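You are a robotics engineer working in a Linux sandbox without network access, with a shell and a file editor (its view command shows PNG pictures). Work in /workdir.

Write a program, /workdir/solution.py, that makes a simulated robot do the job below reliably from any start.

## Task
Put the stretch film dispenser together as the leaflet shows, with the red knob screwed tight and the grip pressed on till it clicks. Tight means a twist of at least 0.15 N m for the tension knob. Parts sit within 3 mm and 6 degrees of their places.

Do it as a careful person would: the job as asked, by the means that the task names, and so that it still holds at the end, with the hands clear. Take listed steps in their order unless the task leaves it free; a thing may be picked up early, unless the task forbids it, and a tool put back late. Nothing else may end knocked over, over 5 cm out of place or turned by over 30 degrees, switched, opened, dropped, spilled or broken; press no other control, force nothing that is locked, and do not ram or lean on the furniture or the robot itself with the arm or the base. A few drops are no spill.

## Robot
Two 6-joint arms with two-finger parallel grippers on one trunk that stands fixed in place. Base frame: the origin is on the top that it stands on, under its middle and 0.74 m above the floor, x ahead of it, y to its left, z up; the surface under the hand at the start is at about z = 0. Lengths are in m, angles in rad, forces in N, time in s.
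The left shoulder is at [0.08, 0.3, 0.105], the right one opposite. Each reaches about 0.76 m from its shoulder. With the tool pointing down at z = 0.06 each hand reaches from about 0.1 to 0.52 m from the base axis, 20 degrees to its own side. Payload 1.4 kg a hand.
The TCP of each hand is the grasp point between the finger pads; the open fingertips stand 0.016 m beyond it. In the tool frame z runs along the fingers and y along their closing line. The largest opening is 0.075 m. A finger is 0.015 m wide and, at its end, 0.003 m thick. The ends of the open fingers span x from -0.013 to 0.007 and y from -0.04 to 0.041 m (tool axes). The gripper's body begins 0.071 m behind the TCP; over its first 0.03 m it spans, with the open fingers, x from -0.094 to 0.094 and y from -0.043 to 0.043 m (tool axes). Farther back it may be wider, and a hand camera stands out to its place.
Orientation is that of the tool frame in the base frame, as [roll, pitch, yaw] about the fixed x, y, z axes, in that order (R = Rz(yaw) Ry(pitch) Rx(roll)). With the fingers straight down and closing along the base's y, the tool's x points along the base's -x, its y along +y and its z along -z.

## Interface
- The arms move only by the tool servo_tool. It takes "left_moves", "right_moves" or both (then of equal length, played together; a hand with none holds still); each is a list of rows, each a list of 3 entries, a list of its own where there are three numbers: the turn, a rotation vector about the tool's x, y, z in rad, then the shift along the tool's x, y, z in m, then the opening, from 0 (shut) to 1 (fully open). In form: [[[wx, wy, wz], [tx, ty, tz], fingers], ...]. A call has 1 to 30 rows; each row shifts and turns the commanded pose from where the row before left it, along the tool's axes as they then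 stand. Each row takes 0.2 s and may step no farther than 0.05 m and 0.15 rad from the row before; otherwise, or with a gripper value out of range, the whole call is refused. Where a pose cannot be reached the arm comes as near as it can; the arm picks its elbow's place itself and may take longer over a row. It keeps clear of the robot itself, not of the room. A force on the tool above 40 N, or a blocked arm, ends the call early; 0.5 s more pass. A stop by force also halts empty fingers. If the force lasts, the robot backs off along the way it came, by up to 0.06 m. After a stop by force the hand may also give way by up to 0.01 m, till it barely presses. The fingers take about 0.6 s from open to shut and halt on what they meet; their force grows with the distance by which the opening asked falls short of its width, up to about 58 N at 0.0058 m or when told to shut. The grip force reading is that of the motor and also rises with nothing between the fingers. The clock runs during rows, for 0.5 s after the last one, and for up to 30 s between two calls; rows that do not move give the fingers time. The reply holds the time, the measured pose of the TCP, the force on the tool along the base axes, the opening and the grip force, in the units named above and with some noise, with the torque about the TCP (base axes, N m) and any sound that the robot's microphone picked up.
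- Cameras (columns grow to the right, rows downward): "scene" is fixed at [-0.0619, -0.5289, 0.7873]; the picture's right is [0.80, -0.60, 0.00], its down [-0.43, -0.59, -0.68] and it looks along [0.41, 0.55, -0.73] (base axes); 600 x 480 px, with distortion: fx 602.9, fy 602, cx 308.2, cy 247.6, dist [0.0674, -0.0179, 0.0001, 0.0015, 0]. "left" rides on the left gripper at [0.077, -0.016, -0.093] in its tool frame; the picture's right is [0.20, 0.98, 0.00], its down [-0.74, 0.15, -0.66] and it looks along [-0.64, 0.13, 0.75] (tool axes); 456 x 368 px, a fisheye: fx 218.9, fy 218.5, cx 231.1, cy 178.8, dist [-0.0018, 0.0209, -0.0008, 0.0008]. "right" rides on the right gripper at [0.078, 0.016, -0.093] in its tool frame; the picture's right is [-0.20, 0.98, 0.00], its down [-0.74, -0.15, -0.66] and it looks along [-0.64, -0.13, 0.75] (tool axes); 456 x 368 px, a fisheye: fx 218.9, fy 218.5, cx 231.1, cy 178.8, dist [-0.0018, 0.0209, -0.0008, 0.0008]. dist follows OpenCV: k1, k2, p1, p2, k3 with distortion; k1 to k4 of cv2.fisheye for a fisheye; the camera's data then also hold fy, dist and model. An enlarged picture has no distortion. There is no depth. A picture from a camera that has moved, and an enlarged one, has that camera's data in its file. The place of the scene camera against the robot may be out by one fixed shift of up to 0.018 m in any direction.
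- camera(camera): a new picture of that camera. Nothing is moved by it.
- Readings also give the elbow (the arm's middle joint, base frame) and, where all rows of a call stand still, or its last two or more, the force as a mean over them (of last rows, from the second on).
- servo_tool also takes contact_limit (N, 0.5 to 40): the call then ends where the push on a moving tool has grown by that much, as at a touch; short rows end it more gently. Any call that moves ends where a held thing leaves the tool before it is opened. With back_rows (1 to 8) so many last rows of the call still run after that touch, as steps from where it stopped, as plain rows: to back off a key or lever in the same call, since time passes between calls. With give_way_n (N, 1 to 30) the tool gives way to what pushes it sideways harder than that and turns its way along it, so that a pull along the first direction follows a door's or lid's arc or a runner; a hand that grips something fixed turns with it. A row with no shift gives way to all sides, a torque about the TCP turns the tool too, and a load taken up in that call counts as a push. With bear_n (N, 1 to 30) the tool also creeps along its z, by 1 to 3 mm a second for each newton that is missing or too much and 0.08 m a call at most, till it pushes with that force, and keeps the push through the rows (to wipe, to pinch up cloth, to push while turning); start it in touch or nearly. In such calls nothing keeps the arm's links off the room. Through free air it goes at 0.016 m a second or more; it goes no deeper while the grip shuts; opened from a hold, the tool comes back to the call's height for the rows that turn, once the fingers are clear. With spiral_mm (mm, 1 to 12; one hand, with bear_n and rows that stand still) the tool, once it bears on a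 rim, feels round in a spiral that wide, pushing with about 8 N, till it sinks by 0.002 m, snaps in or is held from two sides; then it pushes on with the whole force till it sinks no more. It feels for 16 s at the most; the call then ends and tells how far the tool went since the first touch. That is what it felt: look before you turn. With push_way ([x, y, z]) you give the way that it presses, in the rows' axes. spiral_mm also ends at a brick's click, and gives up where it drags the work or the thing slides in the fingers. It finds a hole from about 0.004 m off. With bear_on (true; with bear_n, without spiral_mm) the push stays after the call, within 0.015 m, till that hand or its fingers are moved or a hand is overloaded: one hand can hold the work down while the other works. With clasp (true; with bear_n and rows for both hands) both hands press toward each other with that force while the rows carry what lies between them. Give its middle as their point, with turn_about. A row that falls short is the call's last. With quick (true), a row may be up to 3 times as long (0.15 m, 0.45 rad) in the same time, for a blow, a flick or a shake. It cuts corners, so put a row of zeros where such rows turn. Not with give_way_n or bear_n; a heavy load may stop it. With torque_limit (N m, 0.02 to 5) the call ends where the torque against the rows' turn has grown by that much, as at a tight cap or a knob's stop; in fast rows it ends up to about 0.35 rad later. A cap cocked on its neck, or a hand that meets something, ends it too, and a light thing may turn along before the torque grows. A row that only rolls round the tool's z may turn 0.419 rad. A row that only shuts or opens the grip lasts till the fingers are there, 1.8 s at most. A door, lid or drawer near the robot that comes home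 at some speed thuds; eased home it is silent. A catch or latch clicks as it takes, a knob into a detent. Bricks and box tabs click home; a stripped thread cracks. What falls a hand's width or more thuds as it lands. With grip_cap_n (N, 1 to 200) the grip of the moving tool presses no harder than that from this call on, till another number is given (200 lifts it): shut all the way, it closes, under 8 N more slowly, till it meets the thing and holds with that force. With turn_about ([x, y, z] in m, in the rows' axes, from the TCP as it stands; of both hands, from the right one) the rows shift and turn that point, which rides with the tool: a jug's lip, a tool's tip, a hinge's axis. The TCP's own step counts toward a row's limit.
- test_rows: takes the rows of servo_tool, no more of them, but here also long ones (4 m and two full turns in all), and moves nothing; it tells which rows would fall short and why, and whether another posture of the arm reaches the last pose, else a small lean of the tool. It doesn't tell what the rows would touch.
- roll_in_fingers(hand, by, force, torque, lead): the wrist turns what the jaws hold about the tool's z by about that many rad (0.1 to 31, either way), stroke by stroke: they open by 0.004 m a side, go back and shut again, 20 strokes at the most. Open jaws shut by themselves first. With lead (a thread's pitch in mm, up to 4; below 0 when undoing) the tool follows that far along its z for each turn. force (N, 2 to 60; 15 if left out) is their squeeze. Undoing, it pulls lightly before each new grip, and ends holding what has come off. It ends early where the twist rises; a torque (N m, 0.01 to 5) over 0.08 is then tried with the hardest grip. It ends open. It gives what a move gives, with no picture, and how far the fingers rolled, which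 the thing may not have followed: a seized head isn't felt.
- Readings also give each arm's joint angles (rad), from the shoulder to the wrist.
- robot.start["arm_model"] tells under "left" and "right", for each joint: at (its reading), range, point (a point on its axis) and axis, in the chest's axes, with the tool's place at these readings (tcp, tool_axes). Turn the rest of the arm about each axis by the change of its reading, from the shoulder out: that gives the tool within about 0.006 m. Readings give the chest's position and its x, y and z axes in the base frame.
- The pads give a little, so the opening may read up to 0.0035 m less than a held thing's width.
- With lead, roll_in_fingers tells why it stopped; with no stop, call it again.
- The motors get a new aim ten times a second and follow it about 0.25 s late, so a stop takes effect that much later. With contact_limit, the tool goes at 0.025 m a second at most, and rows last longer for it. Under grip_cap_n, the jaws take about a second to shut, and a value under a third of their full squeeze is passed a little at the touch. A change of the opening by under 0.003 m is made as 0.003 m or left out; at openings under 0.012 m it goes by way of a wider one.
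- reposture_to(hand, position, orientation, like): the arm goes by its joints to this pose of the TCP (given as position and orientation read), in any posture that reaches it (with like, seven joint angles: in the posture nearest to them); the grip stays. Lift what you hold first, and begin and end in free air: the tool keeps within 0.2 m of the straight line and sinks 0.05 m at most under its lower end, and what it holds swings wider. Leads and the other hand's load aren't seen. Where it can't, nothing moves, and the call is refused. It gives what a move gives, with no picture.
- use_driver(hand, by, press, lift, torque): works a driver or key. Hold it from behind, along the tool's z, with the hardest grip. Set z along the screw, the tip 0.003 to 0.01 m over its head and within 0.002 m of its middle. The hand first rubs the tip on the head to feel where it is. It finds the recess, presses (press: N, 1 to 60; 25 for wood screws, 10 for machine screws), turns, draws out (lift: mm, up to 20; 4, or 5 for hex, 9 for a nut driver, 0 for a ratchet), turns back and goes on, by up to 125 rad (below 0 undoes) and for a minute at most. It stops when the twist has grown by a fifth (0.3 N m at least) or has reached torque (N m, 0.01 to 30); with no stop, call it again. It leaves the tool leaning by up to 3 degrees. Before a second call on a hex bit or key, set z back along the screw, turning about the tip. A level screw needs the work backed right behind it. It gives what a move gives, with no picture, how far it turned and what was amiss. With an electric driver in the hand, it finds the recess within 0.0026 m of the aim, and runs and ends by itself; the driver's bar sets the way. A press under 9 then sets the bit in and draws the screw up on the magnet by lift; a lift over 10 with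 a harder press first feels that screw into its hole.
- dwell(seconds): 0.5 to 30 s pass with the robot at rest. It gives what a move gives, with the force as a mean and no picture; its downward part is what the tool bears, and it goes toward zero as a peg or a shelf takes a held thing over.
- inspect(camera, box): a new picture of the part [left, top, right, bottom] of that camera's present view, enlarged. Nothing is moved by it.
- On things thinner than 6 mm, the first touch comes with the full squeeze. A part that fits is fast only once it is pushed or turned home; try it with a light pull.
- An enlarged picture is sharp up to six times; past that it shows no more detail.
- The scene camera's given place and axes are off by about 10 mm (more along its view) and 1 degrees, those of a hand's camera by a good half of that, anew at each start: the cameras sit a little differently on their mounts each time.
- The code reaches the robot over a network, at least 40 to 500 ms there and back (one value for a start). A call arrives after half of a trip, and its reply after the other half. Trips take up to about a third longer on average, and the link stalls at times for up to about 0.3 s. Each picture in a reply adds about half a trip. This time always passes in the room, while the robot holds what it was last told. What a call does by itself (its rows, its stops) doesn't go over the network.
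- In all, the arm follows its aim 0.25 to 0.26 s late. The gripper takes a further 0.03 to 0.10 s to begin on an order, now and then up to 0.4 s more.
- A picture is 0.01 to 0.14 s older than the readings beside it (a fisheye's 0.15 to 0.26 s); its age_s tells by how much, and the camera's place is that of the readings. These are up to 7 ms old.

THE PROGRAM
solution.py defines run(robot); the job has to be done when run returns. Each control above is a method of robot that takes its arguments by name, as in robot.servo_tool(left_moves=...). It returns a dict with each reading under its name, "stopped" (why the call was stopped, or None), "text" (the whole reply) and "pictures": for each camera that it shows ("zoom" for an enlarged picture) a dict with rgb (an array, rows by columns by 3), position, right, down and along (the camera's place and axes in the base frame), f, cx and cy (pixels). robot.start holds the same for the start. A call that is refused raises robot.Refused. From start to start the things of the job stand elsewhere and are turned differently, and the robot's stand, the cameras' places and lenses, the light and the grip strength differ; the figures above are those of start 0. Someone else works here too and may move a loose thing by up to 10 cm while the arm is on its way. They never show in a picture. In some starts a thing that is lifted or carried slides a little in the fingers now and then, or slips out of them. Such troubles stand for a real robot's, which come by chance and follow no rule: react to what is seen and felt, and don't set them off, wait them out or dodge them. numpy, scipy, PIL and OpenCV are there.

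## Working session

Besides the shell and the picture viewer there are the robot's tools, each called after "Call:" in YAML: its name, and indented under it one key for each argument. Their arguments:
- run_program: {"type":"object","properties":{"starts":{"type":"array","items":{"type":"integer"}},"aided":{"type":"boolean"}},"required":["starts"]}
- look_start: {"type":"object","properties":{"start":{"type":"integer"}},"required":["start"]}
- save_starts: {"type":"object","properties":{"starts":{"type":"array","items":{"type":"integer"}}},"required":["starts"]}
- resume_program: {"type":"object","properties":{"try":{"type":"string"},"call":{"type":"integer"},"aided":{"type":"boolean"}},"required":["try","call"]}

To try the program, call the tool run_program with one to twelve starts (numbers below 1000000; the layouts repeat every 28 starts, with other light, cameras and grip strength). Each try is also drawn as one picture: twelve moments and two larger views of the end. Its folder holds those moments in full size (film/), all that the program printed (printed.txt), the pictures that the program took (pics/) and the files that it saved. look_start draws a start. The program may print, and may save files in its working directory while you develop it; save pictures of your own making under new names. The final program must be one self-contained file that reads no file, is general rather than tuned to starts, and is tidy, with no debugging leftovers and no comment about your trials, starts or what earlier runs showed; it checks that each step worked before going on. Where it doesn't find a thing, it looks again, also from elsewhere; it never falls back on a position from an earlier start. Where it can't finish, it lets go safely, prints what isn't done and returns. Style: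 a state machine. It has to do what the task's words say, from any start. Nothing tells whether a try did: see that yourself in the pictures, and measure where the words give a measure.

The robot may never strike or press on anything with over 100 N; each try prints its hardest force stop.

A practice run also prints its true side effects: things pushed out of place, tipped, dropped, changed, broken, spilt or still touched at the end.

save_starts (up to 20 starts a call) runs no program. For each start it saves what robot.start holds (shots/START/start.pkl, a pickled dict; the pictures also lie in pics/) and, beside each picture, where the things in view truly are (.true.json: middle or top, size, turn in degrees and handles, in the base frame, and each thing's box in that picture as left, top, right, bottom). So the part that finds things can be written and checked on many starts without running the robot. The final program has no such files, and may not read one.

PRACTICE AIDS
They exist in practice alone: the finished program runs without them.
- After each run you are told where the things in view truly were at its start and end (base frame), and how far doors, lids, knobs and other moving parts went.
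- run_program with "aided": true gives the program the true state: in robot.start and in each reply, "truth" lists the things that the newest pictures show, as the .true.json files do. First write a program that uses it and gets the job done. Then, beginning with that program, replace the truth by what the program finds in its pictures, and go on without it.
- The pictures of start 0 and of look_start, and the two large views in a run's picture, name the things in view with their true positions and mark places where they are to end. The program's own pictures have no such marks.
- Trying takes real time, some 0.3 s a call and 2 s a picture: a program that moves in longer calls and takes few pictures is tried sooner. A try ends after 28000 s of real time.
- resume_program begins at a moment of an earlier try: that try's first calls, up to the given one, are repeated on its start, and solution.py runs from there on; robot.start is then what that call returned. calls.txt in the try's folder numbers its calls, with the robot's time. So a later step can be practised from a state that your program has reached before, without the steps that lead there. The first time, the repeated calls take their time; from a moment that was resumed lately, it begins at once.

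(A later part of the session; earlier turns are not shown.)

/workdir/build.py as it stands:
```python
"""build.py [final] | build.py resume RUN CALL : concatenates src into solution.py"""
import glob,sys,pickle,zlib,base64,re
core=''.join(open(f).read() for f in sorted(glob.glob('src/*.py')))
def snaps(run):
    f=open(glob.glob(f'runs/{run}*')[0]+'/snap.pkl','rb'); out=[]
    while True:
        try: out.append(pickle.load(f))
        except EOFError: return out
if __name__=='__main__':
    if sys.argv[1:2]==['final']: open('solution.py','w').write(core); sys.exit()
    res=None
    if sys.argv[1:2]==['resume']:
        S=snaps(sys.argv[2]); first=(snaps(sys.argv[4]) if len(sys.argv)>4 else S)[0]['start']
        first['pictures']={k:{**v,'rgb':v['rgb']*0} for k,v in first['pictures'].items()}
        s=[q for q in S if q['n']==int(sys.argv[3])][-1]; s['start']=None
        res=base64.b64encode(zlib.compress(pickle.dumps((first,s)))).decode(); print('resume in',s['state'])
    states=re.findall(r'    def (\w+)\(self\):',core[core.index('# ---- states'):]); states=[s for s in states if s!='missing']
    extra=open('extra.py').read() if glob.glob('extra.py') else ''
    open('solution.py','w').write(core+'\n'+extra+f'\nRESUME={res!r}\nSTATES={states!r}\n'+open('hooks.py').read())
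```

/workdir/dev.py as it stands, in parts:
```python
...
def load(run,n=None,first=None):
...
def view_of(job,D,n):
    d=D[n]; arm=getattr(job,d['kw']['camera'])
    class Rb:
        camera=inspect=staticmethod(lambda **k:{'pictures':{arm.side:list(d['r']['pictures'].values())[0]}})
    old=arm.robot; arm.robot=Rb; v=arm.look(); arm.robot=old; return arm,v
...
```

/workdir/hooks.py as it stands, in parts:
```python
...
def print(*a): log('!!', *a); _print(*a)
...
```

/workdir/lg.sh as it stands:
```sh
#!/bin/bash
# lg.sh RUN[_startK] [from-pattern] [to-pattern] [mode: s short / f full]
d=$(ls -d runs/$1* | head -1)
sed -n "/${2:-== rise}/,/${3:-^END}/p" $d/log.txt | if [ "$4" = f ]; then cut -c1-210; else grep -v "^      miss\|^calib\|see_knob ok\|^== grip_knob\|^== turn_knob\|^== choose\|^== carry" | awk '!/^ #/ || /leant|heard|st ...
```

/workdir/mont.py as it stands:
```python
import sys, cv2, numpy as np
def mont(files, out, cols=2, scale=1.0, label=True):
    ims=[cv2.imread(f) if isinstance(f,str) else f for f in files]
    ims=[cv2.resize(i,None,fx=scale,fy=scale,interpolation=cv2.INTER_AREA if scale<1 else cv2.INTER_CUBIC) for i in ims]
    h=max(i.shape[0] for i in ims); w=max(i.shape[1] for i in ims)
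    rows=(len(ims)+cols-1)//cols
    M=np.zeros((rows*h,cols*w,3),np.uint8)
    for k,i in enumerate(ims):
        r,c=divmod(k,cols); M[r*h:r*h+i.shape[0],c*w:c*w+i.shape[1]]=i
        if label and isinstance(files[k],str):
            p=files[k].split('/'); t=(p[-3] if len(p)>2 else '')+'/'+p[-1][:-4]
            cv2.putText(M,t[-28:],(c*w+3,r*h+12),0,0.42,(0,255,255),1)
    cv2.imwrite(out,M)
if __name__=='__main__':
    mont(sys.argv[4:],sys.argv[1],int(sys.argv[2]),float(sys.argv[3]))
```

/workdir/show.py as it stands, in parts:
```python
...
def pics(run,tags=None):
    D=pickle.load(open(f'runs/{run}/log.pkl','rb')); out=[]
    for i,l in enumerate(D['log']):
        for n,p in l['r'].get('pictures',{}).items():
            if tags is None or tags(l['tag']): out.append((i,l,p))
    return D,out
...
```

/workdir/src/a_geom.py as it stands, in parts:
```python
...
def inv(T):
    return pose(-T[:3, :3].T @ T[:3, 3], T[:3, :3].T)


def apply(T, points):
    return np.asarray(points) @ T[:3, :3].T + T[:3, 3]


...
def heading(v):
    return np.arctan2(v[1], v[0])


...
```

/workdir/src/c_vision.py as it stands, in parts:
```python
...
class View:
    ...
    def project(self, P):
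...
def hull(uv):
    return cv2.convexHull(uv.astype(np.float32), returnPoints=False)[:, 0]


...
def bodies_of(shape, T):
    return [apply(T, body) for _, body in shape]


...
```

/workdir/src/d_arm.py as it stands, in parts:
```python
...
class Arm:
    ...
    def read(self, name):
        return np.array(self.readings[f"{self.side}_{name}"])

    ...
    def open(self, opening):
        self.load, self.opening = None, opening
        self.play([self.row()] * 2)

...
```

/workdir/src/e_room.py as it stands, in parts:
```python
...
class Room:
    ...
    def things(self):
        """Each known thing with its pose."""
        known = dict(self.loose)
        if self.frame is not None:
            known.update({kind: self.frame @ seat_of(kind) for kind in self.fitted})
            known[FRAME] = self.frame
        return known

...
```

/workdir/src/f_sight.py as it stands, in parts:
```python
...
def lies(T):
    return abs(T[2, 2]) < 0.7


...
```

```bash
cd /workdir && cat > bel.py <<'E'
"""bel.py RUN snapcall pics... : believed things drawn over pictures"""
from dev import *
import sys
run=sys.argv[1]; ims=[]; first=None
if ',' in run: run,first=run.split(',')
for n in map(int,sys.argv[3:]):
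    job,D=load(run,n,first); j2,_=load(run,int(sys.argv[2]),first); arm,view=view_of(job,D,n)
    im=np.ascontiguousarray(view.rgb[:,:,::-1]).copy(); im=cv2.resize(im,None,fx=1.5,fy=1.5)
    for k,T in j2.room.things().items():
        for b in bodies_of(k.shape,inv(view.camera)@T):
            if b[:,2].min()>.01: uv=view.project(b); cv2.polylines(im,[np.int32(uv[hull(uv)]*1.5)],True,(0,255,255),1)
    cv2.putText(im,str(n),(3,14),0,.5,(0,255,255),1); ims.append(im)
for k,T in j2.room.loose.items(): print(k.name,apply(T,k.middle)*1e3,np.degrees(heading(T[:3,2])) if lies(T) else '')
mont(ims,'v/a.png',2,1)
E
python3 bel.py 017_start7 317 321 320 323 330;  python3 - <<'E'
import sys; sys.argv=['x']
exec(open('/workdir/dev.py').read())
j,_=load('017_start7',330)
for k,T in j.room.loose.items(): print(k.name,apply(T,k.middle)*1e3,np.degrees(heading(T[:3,2])) if lies(T) else '')
E
grep "see_loose ok.*rubber" runs/017_start7/log.txt | cut -c1-200; grep "#275\|#27[1-3]" -A1 runs/017_start7/log.txt | cut -c1-200
```

```text
tension knob [ 410.9 -251.4   26.7] 
rubber grip [ 413.6 -336.3   23.7] 127.49420322136221
rubber grip [ 422.4 -330.8   30.5] 126.98628485229662
077_see_loose ok 0.81 n145  left rubber grip [ 447.3 -386.6   26.3] shift [  6.5 -14.9  -4. ] up -0.0 tilt [-33.9  46.1] err [20.7 -8.3 -4.1] ttilt 91
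 #271 405.4s l line<line n2  [ 454.2 -164.2   26.8] F [-3.1, 2.5, 0.0] Tz 0.04 w 0.0469 0.2  
      miss [-0.6 -0.2 -3.2] [ 0.4 -0.1  0. ]
 #272 407.4s l shut<pick n3 {'grip_cap_n': 40} [ 454.4 -163.9   27.2] F [0.5, -0.5, -0.5] Tz -0.03 w 0.0288 37.5  
 #273 409.2s l line<line n6  [ 452.2 -161.1   51.7] F [-0.7, 0.5, -1.4] Tz 0.05 w 0.0288 37.3  
      miss [ -2.1   2.6 -10.7] [ 1.  1. -0.] foot [ 131.1 -238.4   26.3]
--
 #275 411.6s l travel<thread n26  [ 452.4 -154.4  174.9] F [-6.7, 6.2, -4.7] Tz -0.02 w 0.0 0.1 stopped in row 7 (left hand): the held thing left the tool; the commanded pose i ['heard: thud']
!! Setback: the thrust collar is not in the hand
```

View /workdir/v/a.png

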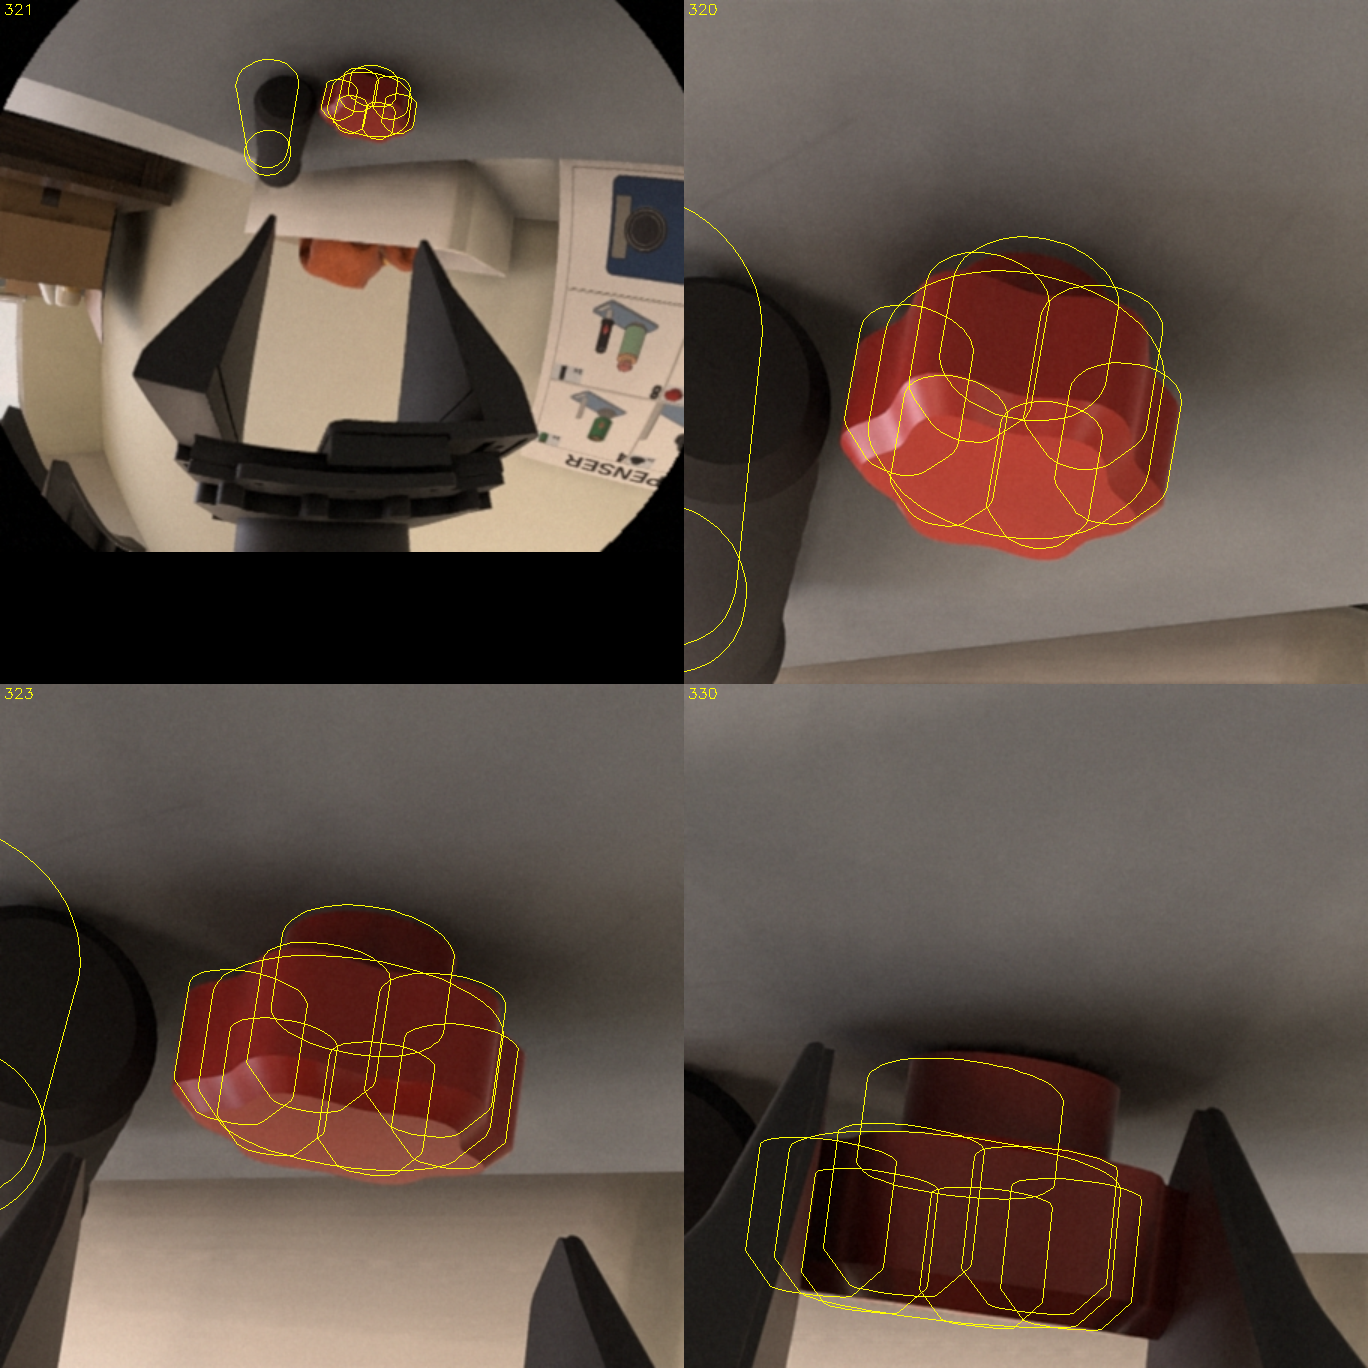

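```bash
cd /workdir && ./lg.sh 017_start6 "== pick tension knob .* call 288" "call 304" f | sed "s/{'[a-z]*': [01]\.[^}]*} //" | cut -c1-200 | head -24; grep -n "== pick\|== relay" runs/017_start6/log.txt | tail -6;  ./lg.sh 017_start1 "== pick rubber grip .* call 493" "call 511" | cut -c1-200 | head -24; python3 - <<'E'
import cv2,glob
from mont import mont
fs=[glob.glob(f'runs/017_start{s}/{n}_*.jpg')[0] for s,n in ((6,290),(6,293),(6,295),(1,496),(1,499),(1,500))]
mont([cv2.imread(f) for f in fs],'v/a.png',3,.8)
E
```

```text
== pick tension knob left call 288 cpu 51
 #289 440.0s l travel<pick n2  [ 448.8 -163.   118.4] F [-0.1, -0.3, -0.2] Tz -0.02 w 0.0601 0.1  
290_see_loose ok 0.92 n161  left tension knob [ 480.7 -132.7   17. ] shift [ 1.9  2.8 -0.1] up 1.0 tilt [-0.1  0.4] err [12.7 17.3  4.5] ttilt 0
 #292 442.6s l line<line n5  [ 454.3 -155.2   70.5] F [2.0, -2.6, 0.2] Tz 0.01 w 0.0601 0.0  
      miss [ 0.3  2.1 -2.3] [ 0.4 -0.1  0.3]
293_see_loose NO 0.51 n85  left tension knob [ 480.4 -133.    16.4] shift [-0.3 -0.2 -0.6] up 1.0 tilt [-0.3  0.6] err [12.4 17.2  3.9] ttilt 0
 #294 444.7s l line<line n4  [ 454.9 -156.1  122. ] F [-2.3, 1.7, -0.5] Tz 0.01 w 0.0601 0.0  
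      miss [1.6 0.5 7. ] [-0.5 -0.8  0.2]
296_see_loose ok 0.88 n171  left tension knob [ 479.6 -133.3   16.4] shift [-10.6   2.5   4.4] up 1.0 tilt [-0.1  0.2] err [11.6 16.7  3.9] ttilt 0
== choose tension knob left call 296 cpu 54
== pick tension knob left call 296 cpu 54
 #297 447.6s l travel<pick n2  [ 451.2 -156.1  113.1] F [-3.8, 4.9, -1.2] Tz -0.01 w 0.0601 0.0  
298_see_loose ok 0.90 n160  left tension knob [ 478.6 -132.9   15. ] shift [-1.1  0.4 -1.4] up 1.0 tilt [0.  0.1] err [10.6 17.1  2.5] ttilt 0
 #300 450.2s l line<line n5  [ 450.4 -156.6   63.2] F [0.8, -1.6, 0.6] Tz 0.0 w 0.0601 0.0  
      miss [-1.5  0.8 -7.4] [ 0.5  0.7 -0.1]
301_see_loose NO 0.50 n73  left tension knob [ 479.2 -134.1   16.5] shift [ 0.6 -1.1  1.5] up 1.0 tilt [-0.2  0.4] err [11.1 16.   4. ] ttilt 0
 #302 452.4s l line<line n4  [ 452.9 -157.1  113.3] F [0.3, 0.7, -0.7] Tz 0.01 w 0.0601 0.1  
      miss [ 1.6 -0.3  0.4] [-0.4 -0.5 -0. ]
304_see_loose ok 0.87 n167  left tension knob [ 478.8 -133.8   16.8] shift [-12.3   2.9   4.8] up 1.0 tilt [-0.2  0.2] err [10.8 16.3  4.3] ttilt 0
== choose tension knob left call 304 cpu 57
820:== pick tension knob left call 584 cpu 187
830:== pick tension knob left call 592 cpu 191
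840:== pick tension knob left call 600 cpu 195
850:== pick tension knob left call 608 cpu 198
860:== pick tension knob left call 616 cpu 202
1073:== pick rubber grip left call 766 cpu 226
== pick rubber grip left call 493 cpu 73
496_see_loose NO 0.93 n210  right rubber grip [ 505.  -495.5   13. ] shift [ -6.7  -7.8 -10.5] up -0.0 tilt [-57.3   0.6] err [ 5.1 -1.9 -5.6] ttilt 91
499_see_loose NO 0.87 n186  right rubber grip [ 503.6 -495.4   13.6] shift [ 21.1 -10.9 -16.7] up -0.0 tilt [-57.3   0.6] err [ 3.7 -1.8 -5.3] ttilt 91
500_see_loose NO 0.15 n17  right rubber grip [ 437.5 -277.4   29.6] shift [55.1 77.1 -0.7] up -0.0 tilt [-36.2 -44.4] err [-42.2 172.9  11.2] ttilt 91
501_see_loose NO 0.21 n29  right rubber grip [ 352.7 -594.2   30.2] shift [ 0.6 22.6 -0.1] up -0.0 tilt [-12.2  56. ] err [-104.   -47.5   11.8] ttilt 91
== survey rubber grip right call 501 cpu 74
504_see_loose NO 0.09 n15  left rubber grip [154.6 644.4  31.5] shift [  9.8 141.6   1.2] up -0.0 tilt [ -1.8 -57.2] err [-292.1 1082.4   13.1] ttilt 91
505_see_loose NO 0.01 n1  left rubber grip [401. -29.  30.] shift [ 0.8 12.  -0.3] up -0.0 tilt [-31.3  48. ] err [-74.  510.1  11.6] ttilt 91
506_see_loose NO 0.16 n43  left rubber grip [315.1 148.3  30.8] shift [-15.3 -18.2   0.5] up -0.0 tilt [45.9 34.3] err [-85.9 674.2  12.5] ttilt 91
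509_see_loose NO 0.05 n10  left rubber grip [333.8 442.6  29.8] shift [ -3.7 -18.4  -0.5] up -0.0 tilt [-40.9 -40.1] err [-150.5  897.2   11.4] ttilt 91
510_see_loose NO 0.25 n17  left rubber grip [  56.3 -289.2   34.2] shift [ -13.5 -100.4    3.9] up -0.0 tilt [ 0.6 57.3] err [-388.2  258.8   15.9] ttilt 91
511_see_loose ok 0.76 n138  left rubber grip [ 511.2 -487.5   24.1] shift [  1.5 -11.7  -6.2] up -0.0 tilt [-57.1   5.1] err [11.5 10.5  6. ] ttilt 91Traceback (most recent call last):
  File "<stdin>", line 3, in <module>
IndexError: list index out of range
```

View /workdir/v/a.png

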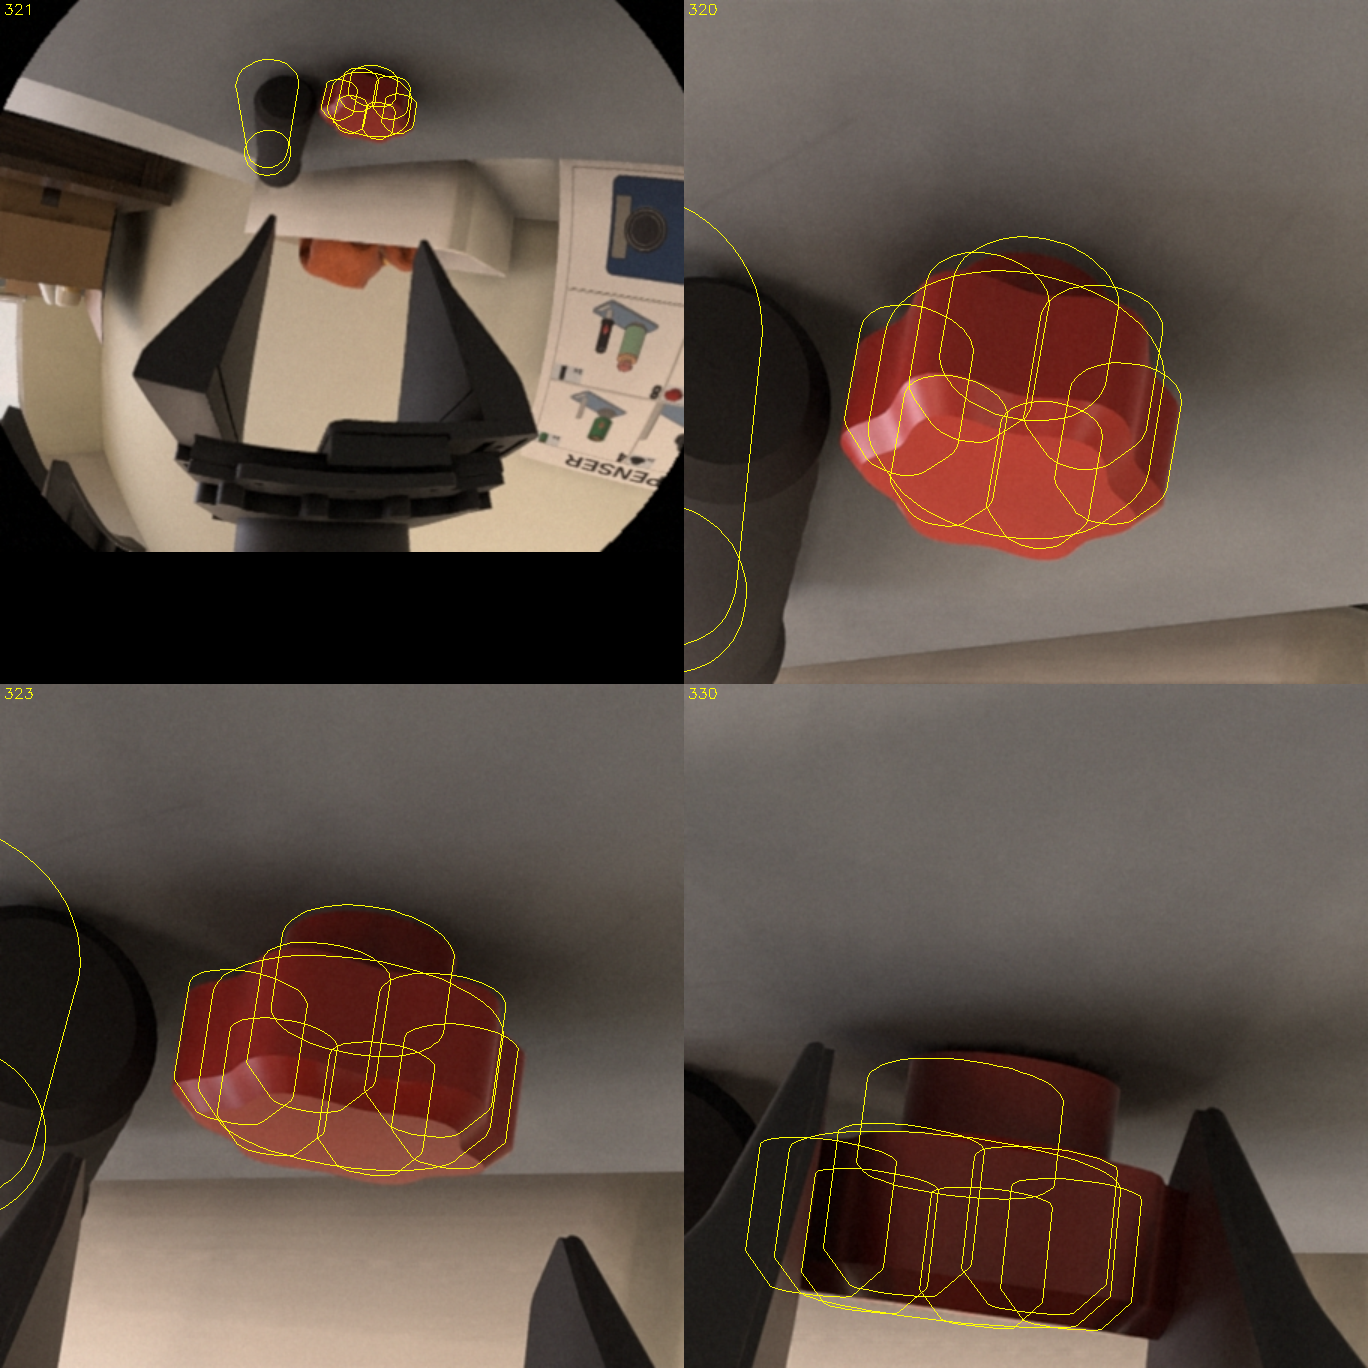

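```bash
cd /workdir && ls && wc -l src/*.py
```

```text
V.pkl
b_shapes0.py
bel.py
build.py
cam0.py
cl.py
creep.py
creep2.py
creep3.py
dev.py
dims.py
e1.py
e2.py
e3.py
e4.py
ed.py
em.py
extra.py
fing.py
fing2.py
fr.py
fric.py
hooks.py
kin0.py
lg.sh
lib0.py
lib1.py
mont.py
off1.py
ov.py
pics
plan_rand.py
plan_test.py
rod.py
runs
shots
show.py
sm.py
solution.py
sq.py
src
start0
stops.py
t1.py
t11.py
t8.py
tr.py
v
vis0.py
  110 src/a_geom.py
  113 src/b_things.py
  196 src/c_vision.py
  198 src/d_arm.py
  117 src/e_room.py
  127 src/f_sight.py
  699 src/g_job.py
 1560 total
```

```bash
cd /workdir && cat src/a_geom.py src/b_things.py
```

```text
from collections import namedtuple
from functools import lru_cache

import cv2
import numpy as np
from scipy.optimize import least_squares
from scipy.spatial.transform import Rotation

# ---------------------------------------------------------------- geometry

X, Y, Z = np.eye(3)
DEG = np.pi / 180
MM = 0.001


def unit(v):
    v = np.asarray(v, float)
    return v / (np.linalg.norm(v, axis=-1, keepdims=True) + 1e-12)


def norm(v):
    return np.linalg.norm(v, axis=-1)


def rot(w):
    return cv2.Rodrigues(np.asarray(w, float))[0]


def rotvec(R):
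    return Rotation.from_matrix(R[:3, :3]).as_rotvec()


def swing(a, b):
    """The least rotation that takes direction a to direction b."""
    axis = np.cross(a, b)
    return rot(unit(axis) * np.arctan2(norm(axis), np.dot(a, b)))


def pose(p=(0, 0, 0), R=None):
    T = np.eye(4)
    T[:3, 3] = p
    if R is not None:
        T[:3, :3] = R
    return T


def inv(T):
    return pose(-T[:3, :3].T @ T[:3, 3], T[:3, :3].T)


def apply(T, points):
    return np.asarray(points) @ T[:3, :3].T + T[:3, 3]


def twist(x):
    return pose(x[:3], rot(x[3:6]))


def untwist(T):
    return np.r_[T[:3, 3], rotvec(T)]


def turn_about(point, R):
    return pose(point - R @ point, R)


def levelled(T, point):
    """The pose set level, with this point of it kept in its place."""
    R = rot(Z * heading(T[:3, 0]))
    return pose(apply(T, point) - R @ point, R)


def wrap(a):
    return (a + np.pi) % (2 * np.pi) - np.pi


def heading(v):
    return np.arctan2(v[1], v[0])


def level(yaw):
    return np.array([np.cos(yaw), np.sin(yaw), 0.0])


def angle_about(axis, a, b):
    a, b = a - axis * (a @ axis), b - axis * (b @ axis)
    return np.arctan2(axis @ np.cross(a, b), a @ b)


def tool_axes(yaw, tilt):
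    """Fingers down with the camera behind them, swung by tilt toward the heading yaw."""
    return rot(Z * yaw) @ rot(-Y * tilt) @ np.diag([-1.0, 1.0, -1.0])


def facing(T):
    """The heading yaw of a tool's pose."""
    return heading(np.cross(T[:3, 1], Z))


def lathe(profile, centre=(0, 0), n=48):
    """The corners of a convex turned body; (radius, height) pairs and centre are in mm."""
    a = np.arange(n) * 2 * np.pi / n
    return MM * np.vstack([np.c_[centre[0] + r * np.cos(a), centre[1] + r * np.sin(a), np.full(n, z)]
                           for r, z in profile])


def box(xs, ys, zs):
    return np.array([[x, y, z] for x in xs for y in ys for z in zs], float)


# ---------------------------------------------------------------- the things

BOARD = 0.012
PLATE = 0.008
SPINDLE_X, SPINDLE_TOP = 0.042, 0.156
POST_X, POST_TOP = -0.056, 0.108
FULL_OPENING = 0.075
TIP = np.array([-0.002, 0.0, 0.016])

CHROMA = np.array([[1, -1, 0] / np.sqrt(2), [1, 1, -2] / np.sqrt(6)], np.float32)
HUES = {"blue": (-118, 25), "brown": (59, 12), "green": (172, 28), "orange": (60, 12), "brass": (78, 9), "red": (34, 12)}


def puck(radius, low, high, edge):
    return lathe([(radius - edge, low), (radius, low + edge), (radius, high - edge), (radius - edge, high)])


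class Kind:
    """A sort of part. Its origin is the middle of its foot, and its z is up once it is fitted.

    Given in mm: seat, the height of its foot in the frame; width, where it is gripped; tip, the
    height of the fingertips on it. tilt is how far the hand best leans with it, in degrees."""

    def __init__(self, name, tone, bodies, seat=0, width=0, tip=0, tilt=0, squeeze=40, rod=(SPINDLE_X, SPINDLE_TOP)):
        self.name, self.tone, self.squeeze = name, tone, squeeze
        self.seat, self.width, self.tip, self.tilt = seat * MM, width * MM, tip * MM, tilt * DEG
        self.rod_x, self.rod_top = rod
        self.shape = [(tone, body) for body in bodies]
        self.corners = np.vstack(bodies)
        self.height, self.radius = self.corners[:, 2].max(), norm(self.corners[:, :2]).max()
        self.middle = Z * self.height / 2
        self.solids = list({(0, 0, 0, round(norm(b[:, :2]).max(), 4), b[:, 2].min(), b[:, 2].max()) for b in bodies})
        self.opening = min(FULL_OPENING, 2 * self.radius + 0.017)


DISC = Kind("brake disc", "brown", [puck(22, 0, 9, 0.6)], seat=8, width=44, tip=5, tilt=33)
BLACK_PLUG = Kind("black core plug", "dark", [puck(29, 0, 5.5, 0.6), lathe([(18.6, 5.5), (18.6, 20.6), (16, 27)])],
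                  seat=17, width=37.2, tip=11, tilt=30)
ROLL = Kind("stretch film roll", "green", [puck(28.1, 0, 100, 1.3)], seat=22.5, width=56, tip=59, tilt=30, squeeze=20)
ORANGE_PLUG = Kind("orange core plug", "orange", [lathe([(16, 0), (18.6, 6), (18.6, 20)]), puck(28, 20, 29, 0.6)],
                   seat=102.5, width=56, tip=25, tilt=24)
COLLAR = Kind("thrust collar", "brass", [puck(15, 0, 9, 0.75)], seat=131.5, width=30, tip=5, tilt=24)
KNOB = Kind("tension knob", "red",
            [puck(11, 0, 10.5, 0.5), lathe([(18.4, 10), (18.4, 21.7), (15.4, 25)])]
            + [lathe([(7.4, 10), (7.4, 21.7), (4.4, 25)], 14.1 * level(a * DEG), 24) for a in range(30, 360, 60)],
            seat=140.5, width=37.2, tip=7, tilt=22)
GRIP = Kind("rubber grip", "dark", [lathe([(18.3, 0), (18.3, 6.4), (15.7, 12.3)]), lathe([(15.7, 12.3), (15.7, 107.8), (13.5, 110)])],
            seat=8, width=31.4, tip=62, squeeze=6, rod=(POST_X, POST_TOP))
STACK = [DISC, BLACK_PLUG, ROLL, ORANGE_PLUG, COLLAR, KNOB]
PARTS = STACK + [GRIP]

FRAME = Kind("dispenser frame", "blue",
             [np.vstack([lathe([(7.5, 0), (7.5, 7.2), (6.7, 8)], (x, y), 24) for x in (-77.5, 77.5) for y in (-32.5, 32.5)])])
RODS = [(SPINDLE_X, 0, 0, 0.005, 0, SPINDLE_TOP), (POST_X, 0, 0, 0.008, 0, POST_TOP)]
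STOPS = (0, 0.0895, 0.044, 0.005, 0, 0.0055)
FRAME.solids = [(0, 0.08, 0.035, 0.005, 0, PLATE), STOPS] + RODS


def seat_of(kind, height=None):
    """A part's pose in the frame: seated, or with its foot at this height."""
    return pose([kind.rod_x, 0, kind.seat if height is None else height])


def moved(shape, T):
    return [(tone, apply(T, body)) for tone, body in shape]


def frame_shape(fitted):
    """The frame with these parts on it, as seen from above and from the side of the post."""
    shape, top = list(FRAME.shape), PLATE / MM
    for kind in STACK:
        if kind in fitted:
            shape += [(tone, b) for tone, b in moved(kind.shape, seat_of(kind)) if b[:, 2].max() > (top + 1) * MM]
            top = (kind.seat + kind.height) / MM
    for radius, low, high in ((5, top, 136), (4, max(top, 136), SPINDLE_TOP / MM)):
        if low < high:
            shape.append(("steel", lathe([(radius, low), (radius, high - 0.5), (radius - 0.5, high)], (SPINDLE_X / MM, 0), 24)))
    if GRIP in fitted:
        return shape + moved(GRIP.shape, seat_of(GRIP))
    return shape + [("steel", lathe([(8, PLATE / MM), (8, POST_TOP / MM - 4), (5.8, POST_TOP / MM)], (POST_X / MM, 0), 24))]


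def finger_shape(opening):
    """The fingers in tool axes; each row is a cross-section: z, front x, back x, thickness."""
    sections = np.array([(16, 3.8, -8.9, 2.85), (-11.8, 4.2, -29, 7.5), (-45, 6.4, -53, 19), (-60, 7, -94, 24)]) * MM
    bodies = []
    for pair in zip(sections, sections[1:]):
        for side in (-1, 1):
            body = np.array([(x, y, z) for z, front, back, thick in pair
                             for x, y in ((front, 0), (front, thick), (back, 0), (back, 0.00285))])
            body[:, 1] = side * (body[:, 1] + opening / 2 + 0.0002)
            bodies.append(body)
    return [("dark" if k < 4 else None, body) for k, body in enumerate(bodies)]


@lru_cache(maxsize=None)
def finger_points(opening):
    """Points on the outside of the fingers, in tool axes."""
    points = []
    for z in np.linspace(0.016, -0.06, 13):
        back = np.interp(z, [-0.045, 0.016], [-0.094, -0.009])
        front, thick = np.interp(z, [0, 0.016], [0.007, 0.004]), np.interp(z, [-0.06, -0.012, 0.016], [0.027, 0.008, 0.003])
        for x in np.linspace(front, back, 2 + int((front - back) / 0.014)):
            points += [(x, side * (opening / 2 + y), z) for side in (-1, 1) for y in (0, thick)]
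    return np.array(points)


# The palm, the camera's bar and the wrist, as lowest and highest corners in tool axes.
HAND_BLOCKS = np.array([[(-94, -43, -110), (7, 43, -60)], [(0, -32, -120), (98, 32, -90)], [(-84, -40, -205), (-4, 40, -110)]]) * MM
HAND_POINTS = np.vstack([box(*np.linspace(low, high, 5).T[:2], (low[2], high[2])) for low, high in HAND_BLOCKS])
ROD_POINTS = np.array([(x, 0, z, radius) for x, _, _, radius, _, top in RODS for z in np.linspace(0.02, top - radius, 20)])
```

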